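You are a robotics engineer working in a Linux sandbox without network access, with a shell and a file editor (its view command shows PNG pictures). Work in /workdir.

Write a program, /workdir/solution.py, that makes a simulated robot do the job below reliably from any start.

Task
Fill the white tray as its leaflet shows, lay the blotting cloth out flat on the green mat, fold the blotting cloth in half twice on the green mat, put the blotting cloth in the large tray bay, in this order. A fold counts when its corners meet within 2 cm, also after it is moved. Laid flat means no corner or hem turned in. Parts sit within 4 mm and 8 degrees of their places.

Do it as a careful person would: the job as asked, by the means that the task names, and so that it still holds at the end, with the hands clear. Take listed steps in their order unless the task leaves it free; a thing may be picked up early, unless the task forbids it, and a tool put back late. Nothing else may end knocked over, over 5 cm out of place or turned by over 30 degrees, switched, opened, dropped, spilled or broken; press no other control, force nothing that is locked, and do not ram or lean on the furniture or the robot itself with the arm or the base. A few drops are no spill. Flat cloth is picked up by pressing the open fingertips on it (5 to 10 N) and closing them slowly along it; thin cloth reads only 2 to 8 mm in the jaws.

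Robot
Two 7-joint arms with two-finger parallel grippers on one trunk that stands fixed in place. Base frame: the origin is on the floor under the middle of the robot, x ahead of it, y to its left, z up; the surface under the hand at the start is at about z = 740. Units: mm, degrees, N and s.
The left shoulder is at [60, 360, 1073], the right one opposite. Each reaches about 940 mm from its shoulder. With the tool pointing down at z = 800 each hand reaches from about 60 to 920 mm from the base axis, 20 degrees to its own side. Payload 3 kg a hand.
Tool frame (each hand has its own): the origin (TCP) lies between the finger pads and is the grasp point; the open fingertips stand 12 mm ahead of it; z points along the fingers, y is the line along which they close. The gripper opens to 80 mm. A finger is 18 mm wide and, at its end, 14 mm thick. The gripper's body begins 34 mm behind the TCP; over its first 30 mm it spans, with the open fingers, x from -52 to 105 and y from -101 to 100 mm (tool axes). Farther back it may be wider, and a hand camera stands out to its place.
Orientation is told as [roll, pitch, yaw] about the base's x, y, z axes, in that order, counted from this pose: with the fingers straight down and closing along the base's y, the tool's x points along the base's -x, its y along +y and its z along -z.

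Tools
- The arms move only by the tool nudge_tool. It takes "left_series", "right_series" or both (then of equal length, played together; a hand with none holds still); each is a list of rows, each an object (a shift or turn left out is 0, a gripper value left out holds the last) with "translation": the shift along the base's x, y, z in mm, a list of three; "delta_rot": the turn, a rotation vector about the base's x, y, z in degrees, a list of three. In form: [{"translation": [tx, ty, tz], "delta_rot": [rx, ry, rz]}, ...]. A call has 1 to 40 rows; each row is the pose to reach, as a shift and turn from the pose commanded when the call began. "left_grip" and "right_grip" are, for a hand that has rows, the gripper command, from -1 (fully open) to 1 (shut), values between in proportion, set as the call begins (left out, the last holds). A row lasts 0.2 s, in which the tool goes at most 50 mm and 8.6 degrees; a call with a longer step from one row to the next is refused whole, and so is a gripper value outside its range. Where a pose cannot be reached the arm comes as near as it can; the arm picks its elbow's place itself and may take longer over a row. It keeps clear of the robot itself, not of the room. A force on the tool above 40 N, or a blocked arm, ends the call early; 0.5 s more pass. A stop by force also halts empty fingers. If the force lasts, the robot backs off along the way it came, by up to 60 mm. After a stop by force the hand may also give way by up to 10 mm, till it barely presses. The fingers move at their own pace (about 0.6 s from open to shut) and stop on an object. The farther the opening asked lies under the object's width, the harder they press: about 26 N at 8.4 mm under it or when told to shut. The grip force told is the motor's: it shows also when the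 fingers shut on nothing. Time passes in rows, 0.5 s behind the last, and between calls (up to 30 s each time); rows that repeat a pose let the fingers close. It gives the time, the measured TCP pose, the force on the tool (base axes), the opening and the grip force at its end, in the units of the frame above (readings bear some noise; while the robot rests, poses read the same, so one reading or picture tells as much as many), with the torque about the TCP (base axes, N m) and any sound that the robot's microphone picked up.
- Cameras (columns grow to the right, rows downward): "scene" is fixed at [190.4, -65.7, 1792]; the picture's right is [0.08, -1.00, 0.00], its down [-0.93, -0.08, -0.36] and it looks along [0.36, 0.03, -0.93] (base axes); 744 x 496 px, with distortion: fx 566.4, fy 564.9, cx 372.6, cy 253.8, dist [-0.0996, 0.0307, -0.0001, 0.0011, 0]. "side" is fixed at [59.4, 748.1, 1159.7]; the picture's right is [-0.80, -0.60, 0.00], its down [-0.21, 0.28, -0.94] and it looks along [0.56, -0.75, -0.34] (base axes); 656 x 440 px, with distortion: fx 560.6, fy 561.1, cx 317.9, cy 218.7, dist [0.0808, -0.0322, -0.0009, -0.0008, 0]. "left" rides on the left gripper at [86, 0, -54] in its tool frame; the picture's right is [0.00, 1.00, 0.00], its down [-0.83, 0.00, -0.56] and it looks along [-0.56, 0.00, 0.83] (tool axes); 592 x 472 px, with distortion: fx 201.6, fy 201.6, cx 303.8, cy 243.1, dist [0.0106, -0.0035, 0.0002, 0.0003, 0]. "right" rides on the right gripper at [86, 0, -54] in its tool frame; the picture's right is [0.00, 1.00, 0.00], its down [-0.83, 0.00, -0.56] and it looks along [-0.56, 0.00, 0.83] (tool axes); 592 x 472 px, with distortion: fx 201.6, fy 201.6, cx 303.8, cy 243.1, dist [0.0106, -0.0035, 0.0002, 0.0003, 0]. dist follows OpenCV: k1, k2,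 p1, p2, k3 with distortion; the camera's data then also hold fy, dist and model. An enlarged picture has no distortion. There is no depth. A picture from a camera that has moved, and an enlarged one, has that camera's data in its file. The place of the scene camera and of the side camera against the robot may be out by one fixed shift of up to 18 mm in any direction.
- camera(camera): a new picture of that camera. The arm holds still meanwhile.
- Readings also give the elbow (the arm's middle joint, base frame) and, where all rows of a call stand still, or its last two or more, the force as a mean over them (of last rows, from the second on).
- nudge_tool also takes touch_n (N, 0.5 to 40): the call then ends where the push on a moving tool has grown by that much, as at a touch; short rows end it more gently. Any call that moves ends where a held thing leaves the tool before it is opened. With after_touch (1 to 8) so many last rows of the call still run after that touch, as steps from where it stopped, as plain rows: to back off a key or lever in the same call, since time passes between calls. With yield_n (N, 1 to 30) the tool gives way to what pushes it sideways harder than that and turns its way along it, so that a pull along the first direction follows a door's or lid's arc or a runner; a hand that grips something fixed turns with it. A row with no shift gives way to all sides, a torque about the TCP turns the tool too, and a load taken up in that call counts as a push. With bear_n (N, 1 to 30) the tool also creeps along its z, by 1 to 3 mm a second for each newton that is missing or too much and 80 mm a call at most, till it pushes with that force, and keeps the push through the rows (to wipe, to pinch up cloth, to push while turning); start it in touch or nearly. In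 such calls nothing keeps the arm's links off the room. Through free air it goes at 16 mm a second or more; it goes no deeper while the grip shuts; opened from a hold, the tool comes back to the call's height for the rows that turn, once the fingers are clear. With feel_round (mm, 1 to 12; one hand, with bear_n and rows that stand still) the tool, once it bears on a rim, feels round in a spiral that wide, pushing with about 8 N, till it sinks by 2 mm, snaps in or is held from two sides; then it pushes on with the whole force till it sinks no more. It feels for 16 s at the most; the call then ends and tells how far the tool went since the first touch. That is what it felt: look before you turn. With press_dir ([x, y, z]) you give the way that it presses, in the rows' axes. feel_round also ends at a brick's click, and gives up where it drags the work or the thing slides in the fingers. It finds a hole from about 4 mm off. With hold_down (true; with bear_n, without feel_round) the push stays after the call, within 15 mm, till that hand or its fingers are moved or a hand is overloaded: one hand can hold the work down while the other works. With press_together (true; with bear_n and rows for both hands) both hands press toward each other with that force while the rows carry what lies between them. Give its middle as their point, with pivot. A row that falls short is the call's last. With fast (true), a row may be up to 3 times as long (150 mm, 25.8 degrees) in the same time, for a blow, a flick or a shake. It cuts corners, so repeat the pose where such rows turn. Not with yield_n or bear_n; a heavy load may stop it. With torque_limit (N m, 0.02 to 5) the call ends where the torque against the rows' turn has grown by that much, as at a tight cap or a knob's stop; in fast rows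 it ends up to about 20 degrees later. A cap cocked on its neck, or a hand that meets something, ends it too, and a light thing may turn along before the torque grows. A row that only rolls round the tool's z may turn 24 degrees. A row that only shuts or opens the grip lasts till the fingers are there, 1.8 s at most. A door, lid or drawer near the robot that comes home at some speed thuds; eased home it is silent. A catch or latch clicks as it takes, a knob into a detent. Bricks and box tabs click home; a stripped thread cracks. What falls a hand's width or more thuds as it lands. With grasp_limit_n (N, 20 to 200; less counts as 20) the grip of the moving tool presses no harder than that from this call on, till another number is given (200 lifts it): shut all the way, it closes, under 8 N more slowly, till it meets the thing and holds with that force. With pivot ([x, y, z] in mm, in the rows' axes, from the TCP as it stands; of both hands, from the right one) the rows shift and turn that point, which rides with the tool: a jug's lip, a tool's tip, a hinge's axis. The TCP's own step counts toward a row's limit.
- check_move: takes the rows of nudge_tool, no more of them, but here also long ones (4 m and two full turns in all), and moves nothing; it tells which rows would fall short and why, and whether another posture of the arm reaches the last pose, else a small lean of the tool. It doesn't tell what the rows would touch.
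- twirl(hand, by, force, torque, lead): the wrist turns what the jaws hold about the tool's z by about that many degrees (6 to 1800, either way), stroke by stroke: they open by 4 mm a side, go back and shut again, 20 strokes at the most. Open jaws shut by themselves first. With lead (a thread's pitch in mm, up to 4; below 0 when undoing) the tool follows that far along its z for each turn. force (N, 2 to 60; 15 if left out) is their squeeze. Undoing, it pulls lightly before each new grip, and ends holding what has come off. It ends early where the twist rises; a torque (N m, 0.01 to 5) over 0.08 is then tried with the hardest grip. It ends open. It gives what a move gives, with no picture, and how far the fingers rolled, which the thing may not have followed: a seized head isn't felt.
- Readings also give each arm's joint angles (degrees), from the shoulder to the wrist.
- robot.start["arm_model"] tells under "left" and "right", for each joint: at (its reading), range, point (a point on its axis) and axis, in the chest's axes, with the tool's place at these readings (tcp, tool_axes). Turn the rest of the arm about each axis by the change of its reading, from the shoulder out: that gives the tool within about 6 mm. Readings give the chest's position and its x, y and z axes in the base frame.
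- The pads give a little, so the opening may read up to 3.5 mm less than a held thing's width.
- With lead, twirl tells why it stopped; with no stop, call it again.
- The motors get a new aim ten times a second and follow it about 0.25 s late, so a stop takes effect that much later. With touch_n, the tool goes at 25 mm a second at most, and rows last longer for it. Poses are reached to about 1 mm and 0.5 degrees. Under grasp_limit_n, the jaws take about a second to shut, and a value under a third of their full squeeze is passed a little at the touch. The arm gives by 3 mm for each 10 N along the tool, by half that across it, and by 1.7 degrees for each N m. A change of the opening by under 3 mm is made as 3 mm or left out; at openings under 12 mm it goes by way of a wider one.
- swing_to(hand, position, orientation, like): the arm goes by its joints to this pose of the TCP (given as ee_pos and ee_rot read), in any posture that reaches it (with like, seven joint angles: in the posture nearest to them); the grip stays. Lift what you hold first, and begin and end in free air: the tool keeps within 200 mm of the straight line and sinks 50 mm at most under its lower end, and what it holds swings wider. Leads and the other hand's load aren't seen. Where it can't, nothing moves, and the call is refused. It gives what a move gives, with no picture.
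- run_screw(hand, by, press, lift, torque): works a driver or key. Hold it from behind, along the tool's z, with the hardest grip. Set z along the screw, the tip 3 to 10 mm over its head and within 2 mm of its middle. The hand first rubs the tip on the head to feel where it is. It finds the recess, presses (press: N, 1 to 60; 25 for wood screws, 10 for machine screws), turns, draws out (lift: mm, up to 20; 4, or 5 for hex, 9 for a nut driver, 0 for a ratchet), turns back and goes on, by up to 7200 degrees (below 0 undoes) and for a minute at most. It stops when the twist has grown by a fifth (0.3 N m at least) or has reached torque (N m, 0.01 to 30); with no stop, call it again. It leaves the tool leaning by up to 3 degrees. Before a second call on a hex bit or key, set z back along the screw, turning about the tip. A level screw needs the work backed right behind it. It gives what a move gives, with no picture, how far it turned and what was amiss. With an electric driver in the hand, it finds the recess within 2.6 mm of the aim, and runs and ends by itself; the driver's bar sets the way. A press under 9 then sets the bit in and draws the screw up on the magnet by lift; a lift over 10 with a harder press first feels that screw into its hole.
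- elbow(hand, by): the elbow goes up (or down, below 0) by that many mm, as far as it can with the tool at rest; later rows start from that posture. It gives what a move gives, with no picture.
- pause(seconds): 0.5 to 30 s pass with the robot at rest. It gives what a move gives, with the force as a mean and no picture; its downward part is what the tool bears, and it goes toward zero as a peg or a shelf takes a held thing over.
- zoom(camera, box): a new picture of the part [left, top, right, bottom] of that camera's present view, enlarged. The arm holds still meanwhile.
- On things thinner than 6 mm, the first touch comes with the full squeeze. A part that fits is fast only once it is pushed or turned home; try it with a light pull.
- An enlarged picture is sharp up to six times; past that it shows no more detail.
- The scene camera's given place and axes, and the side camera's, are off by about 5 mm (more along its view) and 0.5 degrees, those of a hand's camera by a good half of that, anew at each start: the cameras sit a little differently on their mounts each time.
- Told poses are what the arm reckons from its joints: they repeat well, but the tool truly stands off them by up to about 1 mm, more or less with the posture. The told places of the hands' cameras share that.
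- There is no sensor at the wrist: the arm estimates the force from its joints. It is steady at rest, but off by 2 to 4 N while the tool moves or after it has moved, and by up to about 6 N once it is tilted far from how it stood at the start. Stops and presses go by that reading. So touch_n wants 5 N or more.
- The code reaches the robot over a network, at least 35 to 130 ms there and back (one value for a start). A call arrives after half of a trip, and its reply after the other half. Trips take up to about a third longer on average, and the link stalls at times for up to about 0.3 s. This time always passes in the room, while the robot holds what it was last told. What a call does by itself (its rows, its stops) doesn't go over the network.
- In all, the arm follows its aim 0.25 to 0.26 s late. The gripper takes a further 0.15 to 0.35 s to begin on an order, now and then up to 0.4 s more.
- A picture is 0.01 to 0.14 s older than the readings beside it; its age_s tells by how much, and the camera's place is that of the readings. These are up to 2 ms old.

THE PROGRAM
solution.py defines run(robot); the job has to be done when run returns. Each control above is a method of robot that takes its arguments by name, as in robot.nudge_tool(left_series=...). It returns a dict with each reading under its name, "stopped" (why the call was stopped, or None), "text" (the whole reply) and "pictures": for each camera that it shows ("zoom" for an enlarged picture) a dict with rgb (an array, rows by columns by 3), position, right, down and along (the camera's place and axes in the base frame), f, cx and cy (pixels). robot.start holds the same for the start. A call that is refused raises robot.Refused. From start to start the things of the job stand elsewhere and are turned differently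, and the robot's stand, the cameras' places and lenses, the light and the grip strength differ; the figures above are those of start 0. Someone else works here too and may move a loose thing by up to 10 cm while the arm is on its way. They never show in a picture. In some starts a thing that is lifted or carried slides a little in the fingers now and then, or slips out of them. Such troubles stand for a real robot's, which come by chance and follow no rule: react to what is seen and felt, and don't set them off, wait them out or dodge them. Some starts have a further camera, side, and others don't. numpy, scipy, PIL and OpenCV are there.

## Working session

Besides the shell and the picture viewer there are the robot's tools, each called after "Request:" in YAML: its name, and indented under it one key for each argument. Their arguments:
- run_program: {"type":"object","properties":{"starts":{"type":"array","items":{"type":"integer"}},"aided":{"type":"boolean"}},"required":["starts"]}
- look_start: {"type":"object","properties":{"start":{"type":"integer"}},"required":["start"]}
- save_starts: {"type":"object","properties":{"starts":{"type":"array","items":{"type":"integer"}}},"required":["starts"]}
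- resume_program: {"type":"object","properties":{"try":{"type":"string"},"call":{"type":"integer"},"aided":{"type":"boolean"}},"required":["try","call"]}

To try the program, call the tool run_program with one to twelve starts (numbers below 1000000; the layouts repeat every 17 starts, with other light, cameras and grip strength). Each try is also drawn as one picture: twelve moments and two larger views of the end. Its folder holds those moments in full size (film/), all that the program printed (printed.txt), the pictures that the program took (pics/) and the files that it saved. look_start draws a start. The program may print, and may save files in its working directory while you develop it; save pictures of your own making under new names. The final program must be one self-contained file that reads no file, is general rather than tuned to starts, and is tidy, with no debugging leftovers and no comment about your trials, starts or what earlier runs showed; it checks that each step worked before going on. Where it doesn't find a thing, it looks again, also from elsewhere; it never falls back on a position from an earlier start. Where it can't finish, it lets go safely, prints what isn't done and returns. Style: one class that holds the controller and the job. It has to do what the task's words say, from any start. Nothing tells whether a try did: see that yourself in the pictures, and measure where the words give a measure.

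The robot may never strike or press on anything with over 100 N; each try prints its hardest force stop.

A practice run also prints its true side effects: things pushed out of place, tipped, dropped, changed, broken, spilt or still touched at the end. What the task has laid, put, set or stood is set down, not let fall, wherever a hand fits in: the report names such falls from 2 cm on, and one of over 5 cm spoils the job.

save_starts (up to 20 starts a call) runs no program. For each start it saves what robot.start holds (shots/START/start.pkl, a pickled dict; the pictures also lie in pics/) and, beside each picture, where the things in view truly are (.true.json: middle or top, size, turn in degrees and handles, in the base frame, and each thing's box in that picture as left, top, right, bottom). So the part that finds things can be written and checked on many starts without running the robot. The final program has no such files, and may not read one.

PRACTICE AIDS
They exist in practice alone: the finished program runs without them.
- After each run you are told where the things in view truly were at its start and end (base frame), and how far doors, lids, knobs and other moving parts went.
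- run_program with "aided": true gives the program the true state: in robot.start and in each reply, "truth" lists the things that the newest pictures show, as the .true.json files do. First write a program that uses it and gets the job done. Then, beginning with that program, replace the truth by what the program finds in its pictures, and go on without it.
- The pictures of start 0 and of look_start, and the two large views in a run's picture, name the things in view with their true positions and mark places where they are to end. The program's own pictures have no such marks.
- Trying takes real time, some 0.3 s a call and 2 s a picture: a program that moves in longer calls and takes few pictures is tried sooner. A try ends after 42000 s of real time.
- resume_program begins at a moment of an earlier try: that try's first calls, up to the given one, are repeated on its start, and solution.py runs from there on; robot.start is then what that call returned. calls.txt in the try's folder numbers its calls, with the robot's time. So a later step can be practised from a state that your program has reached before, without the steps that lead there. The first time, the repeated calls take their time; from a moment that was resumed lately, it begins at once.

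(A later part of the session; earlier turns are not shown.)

```bash
cd /workdir; cat dev/p3_vision.py; cat dev/p1_shapes.py
```

```text
def flipped(edges):
    return edges * [1, 1, 1, -1, -1, -1]


def brush_side(side):
    """One flank of the brush's yellow handle, which thickens toward the tip (+x)."""
    s = np.arange(-82.0, 29.0, 3.0)
    radius = np.interp(s, [-85, -60, -30, 0, 31], [2.6, 3.3, 3.95, 4.5, 4.5])
    return np.c_[s, side * radius, 0 * s, 0 * s - side, 0 * s, 0 * s]


BENCH_TO_TRAY = np.array([0.79, 0.815, 0.835])   # colour of the bench against the tray's floor

# What each thing looks like: a shade (see below), the height of its chief edges, and its edges,
# each running with the brighter side on its left.
LOOKS = {
    "mat": ("grey", 0.0, flipped(rectangle(*MAT_SIZE, 0, step=8, trim=10))),
    "tray": ("grey", TRAY_WALL, np.vstack([
        rectangle(204, 310, TRAY_WALL, trim=6), flipped(rectangle(196, 302, TRAY_WALL, trim=6)),
        line((-92, -47, 13.5), (92, -47, 13.5)), line((92, -43, 13.5), (-92, -43, 13.5)),
        rectangle(98, 68, 8.5, POCKET, 6, 10), circle(30, 10.5, RING, 30)])),
    "plate": ("blue", 15.0, np.vstack([
        rectangle(85, 55, 15, step=2, trim=7),
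        *(circle(10.3, 15, (u, v), 14) for u in (-27, 0, 27) for v in (-12.5, 12.5))])),
    "cup": ("metal", 50.0, np.vstack([flipped(circle(23.8, 50, count=60)), circle(25.2, 50, count=20)])),
    "brush": ("yellow", 0.0, np.vstack([
        brush_side(1), brush_side(-1),
        line((-85, 1.2, 0), (-85, -1.2, 0), 0.5), line((31, -2.5, 0), (31, 2.5, 0), 1)])),
    "rest": ("brown", 7.0, rectangle(115, 32, 6, step=3, trim=4)),
    "leaflet": ("grey", 0.0, np.vstack([
        line((0, 205, 1), (0, -205, 1)),
        line((3, -210, 5), (20, -210, 35), 2), line((20, 210, 35), (3, 210, 5), 2)])),
}


def shade(view, name):
    """A picture in which one kind of surface is bright; colours count with the bench as (1, 1, 1)."""
    if name not in view["shades"]:
        r, g, b = np.moveaxis(view["rgb"] / view["white"], 2, 0)
        level = (r + g + b) / 3 + 0.08
        image = {
            "grey": lambda: np.log(level),
            "metal": lambda: np.log(level.clip(0, 1.25)),
            "blue": lambda: ((b - np.maximum(r, g)) / level * 6).clip(0, 1) * (1.05 - level).clip(0.2),
            "yellow": lambda: ((np.minimum(r, g) - b) / level.clip(0.75) - 0.2).clip(0, 0.8),
            "brown": lambda: ((r - b) / level).clip(0, 0.6),
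            "teal": lambda: np.minimum((g - r - (b - g).clip(0)) / level * 3.6, (b - 0.3) / 0.55).clip(0, 1),
        }[name]()
        image = cv2.GaussianBlur(image.astype(np.float32), (0, 0), 0.7)
        image[view["hidden"]] = np.nan
        view["shades"][name] = image
    return view["shades"][name]


def hiding(view, solids):
    """The view without what these solids, each given by points, cover in it."""
    hidden = view["hidden"].astype(np.uint8)
    for points in solids:
        cv2.fillConvexPoly(hidden, cv2.convexHull(project(view, points).clip(-4000, 4000).astype(np.int32)), 1)
    return dict(view, hidden=hidden > 0, shades={})


def corrected(view, error):
    """The view with its camera shifted and turned on its mount."""
    place, axes = view["told"]
    mount = view["mount"]
    return dict(view, place=place + mount @ error[:3], axes=turn(mount @ error[3:]) @ axes)


def project(view, points):
    """Pixels (column, row) of points in the base frame."""
    x, y, z = np.moveaxis((points - view["place"]) @ view["axes"], -1, 0)
    x, y = x / np.maximum(z, 1), y / np.maximum(z, 1)
    k1, k2, p1, p2, k3 = view["lens"]
    r = np.minimum(x * x + y * y, 4)
    gain = 1 + k1 * r + k2 * r ** 2 + k3 * r ** 3
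    bent = [x * gain + 2 * p1 * x * y + p2 * (r + 2 * x * x), y * gain + p1 * (r + 2 * y * y) + 2 * p2 * x * y]
    return np.stack(bent, -1) * view["focal"] + view["centre"]


def pixel_size(view, point):
    return max(20.0, float((point - view["place"]) @ view["axes"][:, 2])) / view["focal"][0]


def sample(image, pixels):
    pixels = pixels.astype(np.float32)
    return cv2.remap(image, pixels[..., 0], pixels[..., 1], cv2.INTER_LINEAR, borderValue=np.nan)


def top_view(views, name, middle, half, cell):
    """A shade as seen from straight above on the middle's level, and the point that each cell shows."""
    steps = [np.arange(-int(h / cell), int(h / cell) + 1) * cell for h in np.broadcast_to(half, 2)]
    grid = middle + np.stack(np.meshgrid(*steps, 0.0, indexing="ij"), -1)[:, :, 0]
    top = np.full(grid.shape[:2], np.nan, np.float32)
    for view in views:
        image, blur = shade(view, name), 0.4 * cell / pixel_size(view, middle)
        if blur > 0.6:
            image = cv2.GaussianBlur(image, (0, 0), blur)
        top = np.where(np.isnan(top), sample(image, project(view, grid)), top)
    return top, grid


def search(views, thing, middle, half, yaws, allowed=None):
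    """The level pose near the middle at which a thing's edges best match the views, and its score."""
    name, height, edges = LOOKS[thing]
    size = np.linalg.norm(edges[:, :2], axis=1).max()
    cell = 1.0 if size < 100 else 2.0
    rim = int(size / cell) + 1
    top, grid = top_view(views, name, middle + UP * height, np.add(half, rim * cell), cell)
    slope = np.nan_to_num(np.stack(np.gradient(cv2.GaussianBlur(top, (0, 0), 0.8)), -1))
    slope = (slope / (np.linalg.norm(slope, axis=2, keepdims=True) + 0.04)).astype(np.float32)
    grid, best = grid[rim:-rim, rim:-rim], (-1.0, None)
    weight = 1.0 if allowed is None else allowed(grid)
    for yaw in yaws:
        rot, pattern = turn(UP * yaw), np.zeros((2 * rim + 1, 2 * rim + 1, 2), np.float32)
        cells = np.round(edges[:, :3] @ rot.T / cell).astype(int) + rim
        np.add.at(pattern, (cells[:, 0], cells[:, 1]), np.cross(UP, edges[:, 3:] @ rot.T)[:, :2])
        scores = cv2.matchTemplate(slope, pattern, cv2.TM_CCORR) / len(edges) * weight
        peak = np.unravel_index(scores.argmax(), scores.shape)
        if scores[peak] > best[0]:
            best = float(scores[peak]), placed(*grid[peak][:2], yaw, middle[2])
    return best


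def edges_seen(view, thing, pose):
    """A thing's edges in its own frame; the plate's rim shows only on the sides away from the camera."""
    edges = LOOKS[thing][2]
    if thing != "plate":
        return edges
    rim = (np.abs(edges[:, :2]) > [42, 27]).any(axis=1)
    facing = (np.cross(edges[:, 3:], UP) * (local(pose, view["place"]) - edges[:, :3])).sum(axis=1) > 0
    return edges[~(rim & facing)]


def edge_hits(view, thing, pose, reach):
    """Where edges really lie, up to reach from their places: points, pixels, normals, pixels a mm, share seen."""
    edges = edges_seen(view, thing, pose)
    points, way = edges[:, :3], edges[:, 3:]
    pixels, ahead, left = (project(view, carry(pose, points + step)) for step in (0, way, np.cross(UP, way)))
    along = (ahead - pixels) / (np.linalg.norm(ahead - pixels, axis=1, keepdims=True) + 1e-9)
    normals = along[:, ::-1] * [1, -1]
    scale = np.abs(((left - pixels) * normals).sum(axis=1))
    limit = np.clip(reach * scale, 1.5, 60)
    steps = np.arange(-2 * int(limit.max()) - 5, 2 * int(limit.max()) + 6) / 2
    across = pixels[:, None] + steps[:, None] * normals[:, None]
    profile = sum(sample(shade(view, LOOKS[thing][0]), across + k * along[:, None]) for k in (-1, 0, 1)) / 3
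    rise, steps = profile[:, 4:] - profile[:, :-4], steps[2:-2]
    within = np.abs(steps) <= limit[:, None]
    visible = (np.isfinite(rise) | ~within).all(axis=1)
    rise = np.nan_to_num(rise)
    peak = np.where(within, rise, -1).argmax(axis=1).clip(1, len(steps) - 2)
    before, top, after = (rise[np.arange(len(rise)), peak + k] for k in (-1, 0, 1))
    offset = steps[peak] + 0.25 * (before - after) / np.minimum(before - 2 * top + after, -1e-6)
    good = visible & (top > 0.03) & (top >= np.maximum(before, after))
    return points[good], (pixels + offset[:, None] * normals)[good], normals[good], scale[good], visible.mean()


def misfit(view, pose, hits, slack):
    """How far the edges lie from their hits, in units of slack (mm), or of a pixel where that is more."""
    points, pixels, normals, scale, _ = hits
    return ((project(view, carry(pose, points)) - pixels) * normals).sum(axis=1) / np.maximum(0.8, slack * scale)


def agreement(views, thing, pose):
    """The share of a thing's visible edges that the views bear out."""
    close = seen = 0.0
    for view in views:
        hits = edge_hits(view, thing, pose, 3.0)
        close += (np.abs(misfit(view, pose, hits, 0.8)) < 1.1).sum() / len(edges_seen(view, thing, pose))
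        seen += hits[-1]
    return close / max(seen, 0.35)


def nudged(pose, by):
    """A pose shifted by x, y, z, then rolled, pitched and yawed."""
    return pose[0] + by[:3], turn(UP * by[5]) @ pose[1] @ turn([by[3], by[4], 0])


def fit(views, thing, pose, reaches=(5.0, 2.5, 1.5), leeway=(0.0, 0.0, 0.0)):
    """Fit a thing's pose to its edges in the views; leeway tells how far it may rise, roll and pitch."""
    spread, by = np.array([10, 10, *leeway, 10]) + 1e-3, np.zeros(6)
    for reach in reaches:
        hits = [edge_hits(view, thing, nudged(pose, by), reach) for view in views]
        by = spread * least_squares(
            lambda x: np.concatenate([x] + [misfit(view, nudged(pose, x * spread), hit, reach / 4)
                                            for view, hit in zip(views, hits)]),
            by / spread, loss="cauchy", max_nfev=20).x
    return nudged(pose, by)


def tip_first(views, pose):
    """The brush's pose, turned end for end if ferrule and tuft show beyond the handle's other end."""
    def contrast(pose):
        spots = carry(pose, [[(s, y, 0) for s in range(38, 78, 2)] for y in (0, -8, 8)])
        levels = np.hstack([sample(shade(view, "grey"), project(view, spots)) for view in views])
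        return np.nanmean(np.append(np.abs(levels[1:] - levels[0]).min(axis=0), 0))

    return max(pose, (carry(pose, [-54, 0, 0]), pose[1] @ turn(UP * 180)), key=contrast)


def find(views, thing, middle, half, yaw=None, allowed=None):
    """A thing's pose within half of the middle, turned about as told or any way; None if it isn't there."""
    step, period = {"tray": (3, 360), "brush": (2, 360), "cup": (360, 360), "leaflet": (1, 0)}.get(thing, (4, 180))
    if thing == "leaflet":
        yaws = range(-20, 21)
    elif yaw is None or thing == "cup":
        yaws = range(0, period, step)
    else:
        yaws = yaw + step * np.arange(-(30 // step), 30 // step + 1)
    pose = fit(views, thing, search(views, thing, middle, half, yaws, allowed)[1])
    if thing == "brush":
        pose = fit(views, thing, tip_first(views, pose))
    return pose if agreement(views, thing, pose) > 0.58 else None


def fit_cameras(views, poses, errors):
    """Fit the cameras' errors and the things' poses together, so that all views agree."""
    cameras, things = list(errors), list(poses)
    spread = np.concatenate([[15] * 3 + [0.6] * 3 if c == "scene" else [3] * 3 + [0.35] * 3 for c in cameras]
                            + [[20, 20, 3]] * len(things))
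    x = np.concatenate([errors[c] for c in cameras] + [np.zeros(3)] * len(things)) / spread

    def unpack(x):
        found = dict(zip(cameras, (x * spread)[:6 * len(cameras)].reshape(-1, 6)))
        moves = (x * spread)[6 * len(cameras):].reshape(-1, 3)
        return found, {thing: nudged(poses[thing], np.insert(by, 2, [0, 0, 0])) for thing, by in zip(things, moves)}

    def pairs(x):
        found, moved = unpack(x)
        for view in views:
            view = corrected(view, found[view["camera"]])
            yield from ((view, thing, pose) for thing, pose in moved.items())

    for reach in (12.0, 7.0, 4.0, 2.5, 1.5, 1.5):
        hits = [edge_hits(*pair, reach) for pair in pairs(x)]
        x = least_squares(
            lambda x: np.concatenate([x] + [misfit(view, pose, hit, reach / 4)
                                            for (view, _, pose), hit in zip(pairs(x), hits)]),
            x, loss="cauchy", max_nfev=12).x
    return unpack(x)


def cloth_outline(views, middle, half, height=1.0):
    """The outline of the largest cloth-coloured patch near the middle, anticlockwise; None if there is none."""
    top, grid = top_view(views, "teal", at_height(middle, BENCH + height), half, 0.7)
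    mask = (cv2.GaussianBlur(np.nan_to_num(top), (0, 0), 1.2) > 0.5).astype(np.uint8)
    mask = cv2.morphologyEx(mask, cv2.MORPH_CLOSE, np.ones((5, 5), np.uint8))
    contours = cv2.findContours(mask, cv2.RETR_EXTERNAL, cv2.CHAIN_APPROX_NONE)[0]
    cells = max(contours, key=cv2.contourArea, default=None)
    if cells is None or cv2.contourArea(cells) < 12000:
        return None
    outline = grid[cells[:, 0, 1], cells[:, 0, 0]] - UP * height
    return outline if area(outline) > 0 else outline[::-1]


def edge_shift(view, point, outward):
    """How much farther out than at that point a view shows the cloth's edge; 0 if it shows none."""
    steps = np.arange(-10, 10.5, 0.5)
    spots = point + UP + steps[:, None, None] * outward + np.arange(-6, 7, 2)[:, None] * np.cross(UP, outward)
    profile = sample(shade(view, "teal"), project(view, spots)).mean(axis=1)
    fall = np.nan_to_num(profile[:-6] - profile[6:])
    return float(np.average(steps[3:-3], weights=(fall - 0.6 * fall.max()).clip(0))) if fall.max() > 0.2 else 0.0


def corner_angle(outline, corner):
    """The angle that an outline makes at a corner, over 25 mm of both edges."""
    outline = np.roll(outline, -np.linalg.norm(outline - corner, axis=1).argmin(), axis=0)
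    return abs(wrap(heading(outline[36] - outline[0]) - heading(outline[-36] - outline[0])))


def area(outline):
    return np.cross(outline, np.roll(outline, -1, axis=0))[:, 2].sum() / 2


def placed(x, y, yaw, z=BENCH):
    """The pose of a thing that stands level."""
    return np.array([x, y, z], float), turn(UP * yaw)


def carry(pose, points):
    """Points of a thing's own frame, in the base frame."""
    return np.asarray(points, float) @ pose[1].T + pose[0]


def local(pose, points):
    return (np.asarray(points, float) - pose[0]) @ pose[1]


def chain(a, b):
    """Pose b, given in the frame of pose a, in the base frame."""
    return carry(a, b[0]), a[1] @ b[1]


def inverse(pose):
    return -pose[0] @ pose[1], pose[1].T


def line(a, b, step=4.0):
    """Points along a line, each followed by the line's direction."""
    a, b = np.array(a, float), np.array(b, float)
    count = max(2, int(round(norm(b - a) / step)) + 1)
    return np.c_[np.linspace(a, b, count), np.tile(unit(b - a), (count, 1))]


def rectangle(length, width, z, centre=(0.0, 0.0), step=4.0, trim=0.0):
    """A level rectangle, run round anticlockwise."""
    corners = np.array([[-1, -1, 0], [1, -1, 0], [1, 1, 0], [-1, 1, 0]]) * [length / 2, width / 2, 0]
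    corners = corners + [*centre, z]
    sides = zip(corners, np.roll(corners, -1, axis=0))
    return np.vstack([line(a + trim * unit(b - a), b - trim * unit(b - a), step) for a, b in sides])


def circle(radius, z, centre=(0.0, 0.0), count=40):
    angle = np.arange(count) * 2 * np.pi / count
    c, s = np.cos(angle), np.sin(angle)
    return np.c_[centre[0] + radius * c, centre[1] + radius * s, 0 * c + z, -s, c, 0 * c]


def hull_points(*outlines):
    return np.vstack(outlines)[:, :3]


# The things in their own frames (origin in the middle of the underside).
TRAY_SIZE, TRAY_FLOOR, TRAY_WALL = (204.0, 310.0), 4.0, 13.7
POCKET, RING, BAY, BAY_SIZE = (-40.0, -84.0), (58.0, -84.0), (0.0, 54.0), (196.0, 194.0)
PLACES = {"plate": (*POCKET, TRAY_FLOOR), "cup": (*RING, TRAY_FLOOR), "brush": (0.0, -134.5, 22.8)}
MAT_SIZE = (390.0, 400.0)
WORK_MIDDLE, WORK_HALF = (90.0, 250.0, 0.0), (320.0, 480.0)   # the bench's working area, from the mat
LEAFLET_SLOPE = 0.565
SOLIDS = {
    "tray": hull_points(
        rectangle(204, 310, TRAY_WALL), rectangle(196, 302, TRAY_WALL),
        rectangle(196, 4, TRAY_WALL, (0, -45)), rectangle(98, 68, 8.5, POCKET), circle(30, 10.5, RING),
        *(rectangle(8, 25, z, (u, -134.5)) for u in (-60, 35) for z in (15, 25))),
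    "plate": hull_points(*(rectangle(85, 55, z) for z in (1, 8, 15)), rectangle(55, 28, 15)),
    "cup": hull_points(*(circle(22.5 + z / 20, z) for z in (1, 10, 20, 30, 40, 50)), circle(12, 50)),
    "rest": hull_points(rectangle(115, 32, 7),
                        *(rectangle(10, 30, z, (u, 0)) for u in (-47, 47) for z in (15, 25))),
    "brush": hull_points(*(line((-85, y, z), (85, y, z)) for y, z in ((-4, 0), (4, 0), (0, 4), (0, -4)))),
    "leaflet": hull_points(*(line((z * LEAFLET_SLOPE, -210, z), (z * LEAFLET_SLOPE, 210, z), 8)
                             for z in range(0, 265, 8))),
}
FULL_TRAY = np.vstack([SOLIDS["tray"]] + [SOLIDS[part] + place for part, place in PLACES.items()])

# For each part: its width in the jaws, their opening to take it, and their opening to let it go.
JAWS = {"plate": (55, 70, 63), "cup": (49, 72, 62), "brush": (8, 20, 14)}


def beyond_tray(tray, points):
    """How far points lie outside the outline of a tray at that pose."""
    return np.linalg.norm((np.abs(local(tray, points)[..., :2]) - np.divide(TRAY_SIZE, 2)).clip(0), axis=-1)


def gripper_boxes(opening):
    """The gripper as boxes (low corner, high corner) in its tool frame, for y >= 0; fingers first."""
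    half = opening / 2
    return np.array([
        [[-9, half, -8], [9, half + 14.5, TIP]],
        [[-10, half, -24], [10, half + 21, -8]],
        [[-11, half, -36], [11, half + 26, -24]],
        [[-15, 0, -43], [15, 98, -35]],
        [[-20, 0, -113], [20, 103, -43]],
        [[-56, 0, -86], [-20, 20, -46]],
        [[20, 0, -90], [110, 14, -50]],
        [[-50, 0, -260], [50, 50, -113]]], float)


def clearance(pose, opening, points):
    """Least distance between the gripper and the points; negative where they reach into it."""
    near = local(pose, points)
    near = near[(np.abs(near[:, :2]) < 150).all(axis=1)]
    if not len(near):
        return 40.0
    near[:, 1] = np.abs(near[:, 1])
    boxes = gripper_boxes(opening)
    gaps = np.maximum(boxes[:, None, 0] - near, near - boxes[:, None, 1])
    inside = gaps.max(axis=2)
    return min(40.0, float(np.where(inside < 0, inside, np.linalg.norm(gaps.clip(0), axis=2)).min()))


def lowest(pose, opening):
    """Heights of the fingers' lowest point and of the body's."""
    boxes, up = gripper_boxes(opening), pose[1][2].copy()
    up[1] = -abs(up[1])
    heights = pose[0][2] + np.minimum(boxes[:, 0] * up, boxes[:, 1] * up).sum(axis=1)
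    return heights[0], heights[2:].min()
```

```bash
cd /workdir; cat dev/p5_cloth.py
```

```text
    # ---------------------------------------------------------------- holding cloth

    def tips(self, hand, point, yaw, opening=0.0, lean=(0.0, 0.0)):
        """The pose that puts the fingertips at a point, leaning outward if the reach demands it."""
        rot = self.leaned(hand, point + UP * TIP, yaw, lean, spare=8.0)[1]
        tcp = point - TIP * rot[:, 2]
        return tcp + UP * (point[2] - lowest((tcp, rot), opening)[0]), rot

    def level_tips(self, hand, point, yaw, opening):
        """As tips, but with both fingertips at one height: the hand leans only across its jaws."""
        for pitch in sorted(range(-30, 31, 2), key=abs):
            rot = tool_rot(yaw, pitch * toward(yaw)[:2])
            tcp = point - TIP * rot[:, 2]
            pose = tcp + UP * (point[2] - lowest((tcp, rot), opening)[0]), rot
            if self.spare_reach(hand, pose) > 4:
                break
        return pose

    def press(self, poses, depth):
        """Lower hands to their poses and by that depth beyond, so slowly at the end that they don't knock."""
        heights = np.linspace(8, -depth, int((8 + depth) / 2.5) + 2)
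        paths = {h: self.route(h, [(point + UP * 10, rot)], 8) + [(point + UP * z, rot) for z in heights]
                 for h, (point, rot) in poses.items()}
        if not self.play(paths) and any(self.pose(h)[0][2] > point[2] + 4 for h, (point, _) in poses.items()):
            raise RuntimeError("something stopped the hands on their way down")

    def slide(self, goals, step, opening=None):
        """Move fingertips that bear on the mat. They may jar, which ends a call, so go on from there."""
        if not any(self.move(goals, step, opening=opening) for _ in range(4)):
            raise RuntimeError("the fingertips did not slide")

    def reach_cloth(self, poses, opening):
        """Bring open fingertips over their poses and see that the cloth is still there; returns the hands' views."""
        for hand, (point, rot) in poses.items():
            if not self.travel({hand: (point + UP * 24, rot)}, opening=opening):
                raise RuntimeError("the hands did not get to the cloth")
        views = {hand: self.look(hand) for hand in poses}
        for view in views.values():
            self.check_cloth(view)
        return views

    def shut_on_cloth(self, hands):
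        self.at_cloth = list(hands)
        self.grip(hands, 0)
        self.grip(hands, 0)
        if not self.holds_cloth(hands):
            raise RuntimeError("the cloth was not caught")

    def line_grasp(self, right, left, inset=0.0):
        """Poses for both hands near the ends of a line across the cloth, or by that inset beside it."""
        along = unit(left - right)
        inward = np.cross(UP, along) * inset
        return {"right": self.level_tips("right", right + inward + along * PINCH_SIDE, heading(along), PINCH),
                "left": self.level_tips("left", left + inward - along * PINCH_SIDE, heading(-along), PINCH)}

    def pinch(self, poses):
        """Pinch one layer of cloth with both hands."""
        self.press(poses, 3.5)
        self.shut_on_cloth(HANDS)

    def holds_cloth(self, hands):
        return all(self.width(hand) > 0.8 for hand in hands)

    def carry_cloth(self, steps):
        """Lead the hands through poses, step by step, and check that they still hold the cloth."""
        hands = list(steps[0])
        for _ in range(3):
            self.play({h: [step[h] for step in steps] for h in hands})
            if not self.holds_cloth(hands):
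                raise RuntimeError("the cloth left the fingers")
            gaps = [max(norm(self.pose(h)[0] - step[h][0]) for h in hands) for step in steps]
            if gaps[-1] < 8:
                return
            steps = steps[int(np.argmin(gaps)):]
            self.raise_elbows(hands)
        raise RuntimeError("the arms could not follow the cloth's way")

    def trailing(self, hand, point, yaw, opening=0.0, lean=(0.0, 0.0)):
        """As tips, but near the arm's own base the hand leans so that its wrist stays farther out."""
        out = (point - self.shoulder[hand])[:2]
        return self.tips(hand, point, yaw, opening, lean - unit(out) * np.clip(0.15 * (440 - norm(out)), 0, 34))

    def pair(self, middle, angle, span, lean=(0.0, 0.0), opening=0.0):
        """Both hands on a level line of that heading, the left one ahead, their cameras outward."""
        half = toward(angle) * span / 2
        return {"left": self.trailing("left", middle + half, angle + 180, opening),
                "right": self.trailing("right", middle - half, angle, opening, lean)}

    @staticmethod
    def laying_way(hang, drag, last):
        """Way (ahead, up) of the fingertips that lays down cloth hanging from them, its far end at 0.

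        The end touches down earlier and is dragged to its place, which keeps its hem from turning in.
        """
        count = int((hang + drag) / 10)
        way = [(-drag - 20, hang + 48), (-drag - 16, hang + 34), (-drag - 9, hang + 21)]
        return way + [((hang + 4) * k - drag * (1 - k) ** 2, last + (hang + 12 - last) * (1 - k))
                      for k in np.arange(count + 1) / count]

    # ---------------------------------------------------------------- laying the cloth out

    def cloth_place(self):
        """Middle of the flat cloth on the mat: at easy reach, and as far left as the tray allows."""
        mat = self.things["mat"]
        tray = local(mat, carry(self.things["tray"], SOLIDS["tray"]))
        left = np.clip(tray[:, 1].min() - 32, CLOTH + 8 - MAT_SIZE[1] / 2, MAT_SIZE[1] / 2 - 15)
        room = (MAT_SIZE[0] - CLOTH) / 2 - 14
        return carry(mat, [np.clip(485 - mat[0][0], -room, room - 24), left - CLOTH / 2, 0])

    def shortfall(self, edge, ahead, square, span):
        """By how much the hands must stop short of a line on the mat, so that the left one clears the tray."""
        points = carry(self.things["tray"], FULL_TRAY)
        for short in (0, 30, 50, 70):
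            pose = self.pair(edge - ahead * short, square, span)["left"]
            if clearance(pose, PINCH, points) > 5 and lowest(pose, PINCH)[1] > BENCH + 18:
                break
        return short

    def cloth_edge(self):
        """The corners to lift the cloth by, and how far beside their line to pinch.

        That is its right edge; once it is on the mat, the edge opposite to the one last held.
        """
        near_left, near_right, far_right, far_left = self.corners(self.cloth)
        inset = PINCH / 2 + HEM
        if local(self.things["mat"], near_right)[1] > 60:
            return near_right, far_right, inset
        return (near_right, near_left, -inset) if self.laid_away else (far_right, far_left, inset)

    def lift_edge(self, right, left, inset):
        """Lift the cloth by the edge between two corners; returns the point midway between the fingertips."""
        angle, poses = heading(left - right), self.line_grasp(right, left, inset)
        self.reach_cloth(poses, PINCH)
        self.pinch(poses)
        held = {h: at_height(carry(self.aim[h], [0, 0, TIP]), BENCH + 6) for h in HANDS}
        first_span, forward = norm(held["left"] - held["right"]), max(0.0, 510 - held["right"][0])
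        lean, steps = np.array([5, 18]) * (angle < 45), []
        for k in ease(np.arange(1, 25) / 24):
            turned, span = angle + (90 - angle) * k, first_span + (EDGE_SPAN - first_span) * min(1, 3 * k)
            middle = held["right"] + toward(turned) * span / 2 + [forward * k, 0, (EDGE_HANG + 85) * k]
            steps.append(self.pair(middle, turned, span, lean * min(1, 6 * k, 2 - 2 * k)))
        self.carry_cloth(steps)
        self.raise_elbows()
        return middle

    def lay_out(self, middle, away):
        """Lay the cloth that hangs from both hands on the mat, going away from the robot or toward it."""
        ahead, beside = self.things["mat"][1].T[:2] * [[1 if away else -1], [1]]
        square, touch = heading(beside), self.cloth_place() - ahead * (CLOTH / 2 + 15 * (not away))
        touch = touch - ahead * self.shortfall(touch + ahead * (EDGE_HANG + 4), ahead, square, EDGE_SPAN)
        spare = touch[0] - 290 if away else 890 - norm((touch + beside * EDGE_SPAN / 2 - self.shoulder["left"])[:2])
        way = [touch + ahead * s + UP * z for s, z in self.laying_way(EDGE_HANG, np.clip(spare, 10, 100), 11)]
        over = at_height(way[0], middle[2])
        self.carry_cloth([self.pair(middle + (over - middle) * [k ** 2, k, k], 90 + (square - 90) * k, EDGE_SPAN)
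                          for k in ease(np.arange(1, 25) / 24)])
        self.raise_elbows()
        self.carry_cloth([self.pair(point, square, EDGE_SPAN) for point in [(over + way[0]) / 2] + way])
        self.laid_away, edge = away, touch + ahead * EDGE_HANG
        for opening in (0, 14, 28, 42):
            poses = self.pair(edge - ahead * opening / 2 - UP * 2, square, EDGE_SPAN, opening=opening)
            self.move(poses, 3.5, opening=opening)
        self.shift(HANDS, UP * 30, 10)
        self.park(["left"])
        for side, pull in ((1, 46), (-1, 28)):
            spot = edge - ahead * 9 + beside * side * EDGE_SPAN / 2
            self.draw_hem(spot, ahead * pull + beside * side * 3, square, 0)

    def draw_hem(self, spot, by, yaw, opening):
        """Draw the cloth along with the right hand's fingertips on its hem."""
        self.travel({"right": self.tips("right", spot + UP * 28, yaw)}, BENCH + 60, opening=opening)
        self.press({"right": self.tips("right", spot, yaw)}, 2)
        self.slide({"right": self.tips("right", spot + by - UP * 2, yaw)}, 5)
        self.shift(["right"], UP * 50, 15)

    def draw_onto_mat(self):
        """Draw the laid cloth by the hem opposite to where it overhangs, until it lies on the mat."""
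        centre, axes = self.things["mat"]
        ways = np.vstack([axes.T[:2], -axes.T[:2]])
        for _ in range(4):
            outline = self.see_cloth(self.cloth_place())
            lacks = ways @ (centre - outline).T - np.tile(MAT_SIZE, 2)[:, None] / 2 + [[6], [1], [1], [1]]
            worst = lacks.max(axis=1).argmax()
            if lacks[worst].max() <= 0:
                return
            way, across, middle = ways[worst], np.cross(UP, ways[worst]), np.mean(self.corners(outline), axis=0)
            aside = np.clip(np.average((outline - middle) @ across, weights=lacks[worst].clip(0)), -60, 60)
            right, left = (self.edge_point(middle + across * (aside + s), way) - way * 10 for s in (-47, 47))
            by = way * (lacks[worst].max() + (19 if worst == 0 else 10))
            self.draw_hem((left + right) / 2, by, heading(left - right) - 90, 80)

    # ---------------------------------------------------------------- folding

    @staticmethod
    def end_grasp(edge, along, tilt=END_TILT):
        """The pose that takes both layers at a strip's end: one finger on them, one on the mat beyond."""
        return edge + along * (END_PINCH / 2 - 4) + UP * TIP, tool_rot(heading(along) + 90, along[:2] * tilt)

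    def strip_place(self, middle, beside):
        """Where the middle of the strip's open edge is to lie, so that a hand fits at its left end."""
        mat, ahead, points = self.things["mat"], np.cross(beside, UP), self.obstacles()
        nearest = max(410.0, mat[0][0] - MAT_SIZE[0] / 2 + 55)

        def cost(place):
            left, right = place + beside * (CLOTH / 2 + 4), place - beside * (CLOTH / 2 + 4)
            gap = min(beyond_tray(self.things["tray"], line(left, left + ahead * CLOTH / 2)[:, :3]).min() - 3,
                      clearance(self.end_grasp(left + ahead * CLOTH / 2 * END_SHARE, -beside), END_PINCH, points))
            over = -MAT_SIZE[1] / 2 - local(mat, right)[1]
            return (5 * max(0, 6 - gap) + max(0, over + 25) * 0.3 + max(0, over + 8)
                    + 0.05 * abs((place - middle) @ beside) + 0.08 * abs(place[0] - nearest - 10))

        return min((middle + ahead * (x - middle[0]) + beside * y
                    for x in nearest + np.arange(-20, 51, 10) for y in range(-40, 31, 2)), key=cost)

    def fold_across(self):
        """First fold: both hands lift the cloth's middle line and lay it down away from the robot."""
        near_left, near_right, far_right, far_left = self.corners(self.cloth)
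        left, right = (near_left + far_left) / 2, (near_right + far_right) / 2
        angle = heading(left - right)
        left, right = self.edge_point(left, toward(angle)), self.edge_point(right, -toward(angle))
        view = self.reach_cloth(self.line_grasp(right, left), PINCH)["right"]
        for corner, outward in ((near_right, toward(angle + 90)), (far_right, toward(angle - 90))):
            right = right + outward * edge_shift(view, corner + toward(angle) * 12, outward) / 2
        self.pinch(self.line_grasp(right, left))
        middle, span = (left + right) / 2, norm(left - right) - 2 * PINCH_SIDE
        hang, (ahead, beside) = (CLOTH - PINCH) / 2, self.things["mat"][1].T[:2]
        place, square = self.strip_place(middle, beside), heading(beside)
        way = [place + ahead * s + UP * z for s, z in self.laying_way(hang, 20, 9) + [(hang + 10, 6)]]
        rise = way[0] - middle
        self.carry_cloth([self.pair(middle + rise * [k ** 3, k ** 3, k] + UP * 6 * (1 - k),
                                    angle + (square - angle) * k ** 3, span) for k in ease(np.arange(1, 15) / 14)]
                         + [self.pair(point, square, span) for point in way])
        self.grip(HANDS, 24, 3)
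        self.move({h: [(self.aim[h][0] + ahead * s + UP * z, self.aim[h][1]) for s, z in ((18, 8), (30, 45))]
                   for h in HANDS}, 12)

    def load(self, hand):
        """Force and torque on a hand at rest."""
        self.play({hand: [self.aim[hand]] * 3})
        return np.r_[self.state[hand + "_wrist_force"], self.state[hand + "_ft_torque"]]

    def take_end(self, hand, edge, along):
        """Take both layers at the strip's end: the finger on the mat pushes them against the other."""
        tilt = END_TILT
        self.reach_cloth({hand: self.end_grasp(edge, along)}, END_PINCH)
        for _ in range(4):
            point, rot = self.end_grasp(edge, along, tilt)
            self.move({hand: [(point + UP * 12, rot), (point + UP * 5, rot)]}, 6)
            free = self.load(hand)
            self.move({hand: (point - UP * 5, rot)}, 2.5)
            load = self.load(hand) - free
            lever = 1000 * np.cross(along, UP) @ load[3:] / max(load[2], 8.0)
            if -18 < lever < 15:
                break
            tilt = np.clip(tilt + 0.015 * (lever + 2), 0.5, 2.4)
        self.play({hand: [(point - UP * 5 + along * (END_PINCH / 2 - 2) * k, rot) for k in (0.1, 0.45, 0.8, 1, 1, 1)]},
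                  0, grasp_limit_n=40)
        self.shut_on_cloth([hand])

    def pinning(self, hand, pin, along, opening=0.0):
        """The pose in which one fingertip stays on a point while the other, a little raised, moves off along."""
        yaw = min(heading(along) + np.array([90, -90]), key=lambda yaw: abs(self.roll(hand, pin, yaw)))
        rot = tool_rot(yaw, along[:2] * 4)
        return pin - TIP * rot[:, 2] + rot[:, 1] * np.sign(rot[:, 1] @ along) * opening / 2, rot

    def spread_jaws(self, hand, pin, along, widest):
        """Hold the cloth down with one finger while the other smooths it out."""
        self.press({hand: self.pinning(hand, pin, along)}, 0)
        for opening in range(16, widest + 1, 16):
            self.move({hand: self.pinning(hand, pin, along, opening)}, 4, opening=opening)
        self.shift([hand], UP * 50, 12)

    def fold_over(self):
        """Second fold: the right hand turns the strip's left end over like a page, onto its right end."""
        near_left, near_right, far_right, far_left = self.corners(self.cloth)
        along = unit(near_right + far_right - near_left - far_left)

        def ends(share):
            return (self.edge_point(near_left + (far_left - near_left) * share, -along),
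                    self.edge_point(near_right + (far_right - near_right) * share, along))

        left, right = ends(END_SHARE)
        start, stop = END_PINCH - 6, norm(right - left) - END_PINCH - 6
        radius = (stop - END_PINCH + 4) / 2 - 6
        way = [(start + 3, 14), (start + 18, 30), (start + 50, 62), (stop - radius - 20, radius - 4)]
        way += [(stop - radius * (1 - np.sin(a)), max(12, radius * np.cos(a))) for a in np.radians(range(0, 91, 15))]
        self.take_end("right", left, along)
        course = unit(right - left + np.cross(along, UP))
        goals = [self.tips("right", left + course * s + UP * z, heading(along) + 90) for s, z in way]
        self.carry_cloth([{"right": pose} for pose in self.route("right", goals, 10)])
        self.spread_jaws("right", left + course * stop + UP * 1.5, along, 64)
        for share in (0.68, 0.28):
            pin = ends(share)[1] - along * (END_PINCH + 44) + UP * 0.5
            self.move({"right": self.pinning("right", pin + UP * 50, along)}, 20, opening=0)
            self.spread_jaws("right", pin, along, 80)

    # ---------------------------------------------------------------- putting the cloth away

    def way_into_bay(self, hand, yaw):
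        """The heading at which to lay the packet in the bay, and the bay's middle."""
        tray, parts = self.things["tray"], self.obstacles("tray")
        bay = carry(tray, [*BAY, TRAY_FLOOR])

        def cost(angle):
            end, ridge = (bay - toward(angle) * (PACKET_HALF - depth) for depth in (CORNER_DEPTH, RIDGE_DEPTH))
            poses = (self.tips(hand, end + UP * 6, angle), self.tips(hand, ridge, angle),
                     self.pinning(hand, ridge, -toward(angle), 64))
            return (abs(wrap(angle - yaw)) + 10 * max(0, abs(self.roll(hand, end, angle)) - 130)
                    + 30 * norm(yaw_and_lean(poses[0][1])[1])
                    + 50 * max(0, 8 - min(clearance(pose, 64, parts) for pose in poses)))

        return min(heading(tray[1][:, 0]) + np.array([45, 135, 225, 315]), key=cost), bay

    def take_corner(self, hand):
        """Lift the packet by its open corner, where all four layers end; returns the way it points."""
        _, corner, _, opposite = self.corners(self.cloth)
        inward = unit(opposite - corner)
        yaw, lean = heading(inward), inward[:2] * CORNER_PITCH
        view = self.reach_cloth({hand: self.tips(hand, corner + inward * CORNER_DEPTH, yaw, 80, lean)}, 80)[hand]
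        spot, sides = corner + inward * CORNER_DEPTH, (toward(yaw - 45), toward(yaw + 45))
        for side, across in (sides, sides[::-1]):
            spot = spot - across * edge_shift(view, corner + side * 16, -across)
        point, rot = self.tips(hand, spot, yaw, 80, lean)
        self.press({hand: (point, rot)}, 0.8)
        for opening in (64, 48, 32, 16):
            self.slide({hand: (point - UP * 0.8, rot)}, 3, opening)
        self.shut_on_cloth([hand])
        way = [spot + inward * 80 * k * k + UP * (4 + (PACKET_HANG + 75) * k) for k in ease(np.arange(1, 17) / 16)]
        self.carry_cloth([{hand: self.tips(hand, point, yaw, 0, lean)} for point in way])
        return yaw

    def lay_packet(self, hand, corner, inward):
        """Lay the hanging packet down so that the held corner comes to lie at that point."""
        start = corner + inward * (CORNER_DEPTH + PACKET_HANG + 4)
        way = [start - inward * s + UP * z for s, z in self.laying_way(PACKET_HANG, 30, 6)]
        self.carry_cloth([{hand: self.tips(hand, point, heading(inward), 0, inward[:2] * CORNER_PITCH)}
                          for point in [way[0] + UP * 15] + way])
        self.grip([hand], 64, 4)
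        self.shift([hand], UP * 45, 15)

    def smooth_corner(self, hand, corner, inward):
        """Flatten the ridge that the jaws have left: spread it sideways, then stroke it toward the corner."""
        point, rot = self.tips(hand, corner + inward * RIDGE_DEPTH + UP * 0.3, heading(inward))
        self.move({hand: (point + UP * 50, rot)}, 20, opening=24)
        self.grip([hand], 24, 2)
        self.press({hand: (point, rot)}, 0)
        for opening in (38, 52, 66):
            self.slide({hand: (point, rot)}, 3, opening)
        self.shift([hand], UP * 50, 12)
        self.grip([hand], 0)
        pin = corner + inward * (RIDGE_DEPTH + 8) + UP
        self.move({hand: self.pinning(hand, pin + UP * 50, -inward)}, 20)
        self.spread_jaws(hand, pin, -inward, 64)

    def put_away(self):
        """Carry the packet to the bay and lay it there."""
        hand = "right"
        yaw = self.take_corner(hand)
        for _ in range(3):
            angle, bay = self.way_into_bay(hand, yaw)
            point = at_height(bay + toward(angle) * (PACKET_HALF + 58), BENCH + PACKET_HANG + 79)
            over = self.tips(hand, point, angle, 0, toward(angle)[:2] * CORNER_PITCH)
            way = self.between(hand, self.aim[hand], over, ease(np.arange(1, 21) / 20))
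            self.carry_cloth([{hand: pose} for pose in way])
            if self.still_there(self.look(hand), "tray"):
                break
        angle, bay = self.way_into_bay(hand, angle)
        corner = bay - toward(angle) * PACKET_HALF
        self.lay_packet(hand, corner, toward(angle))
        self.smooth_corner(hand, corner, toward(angle))
```

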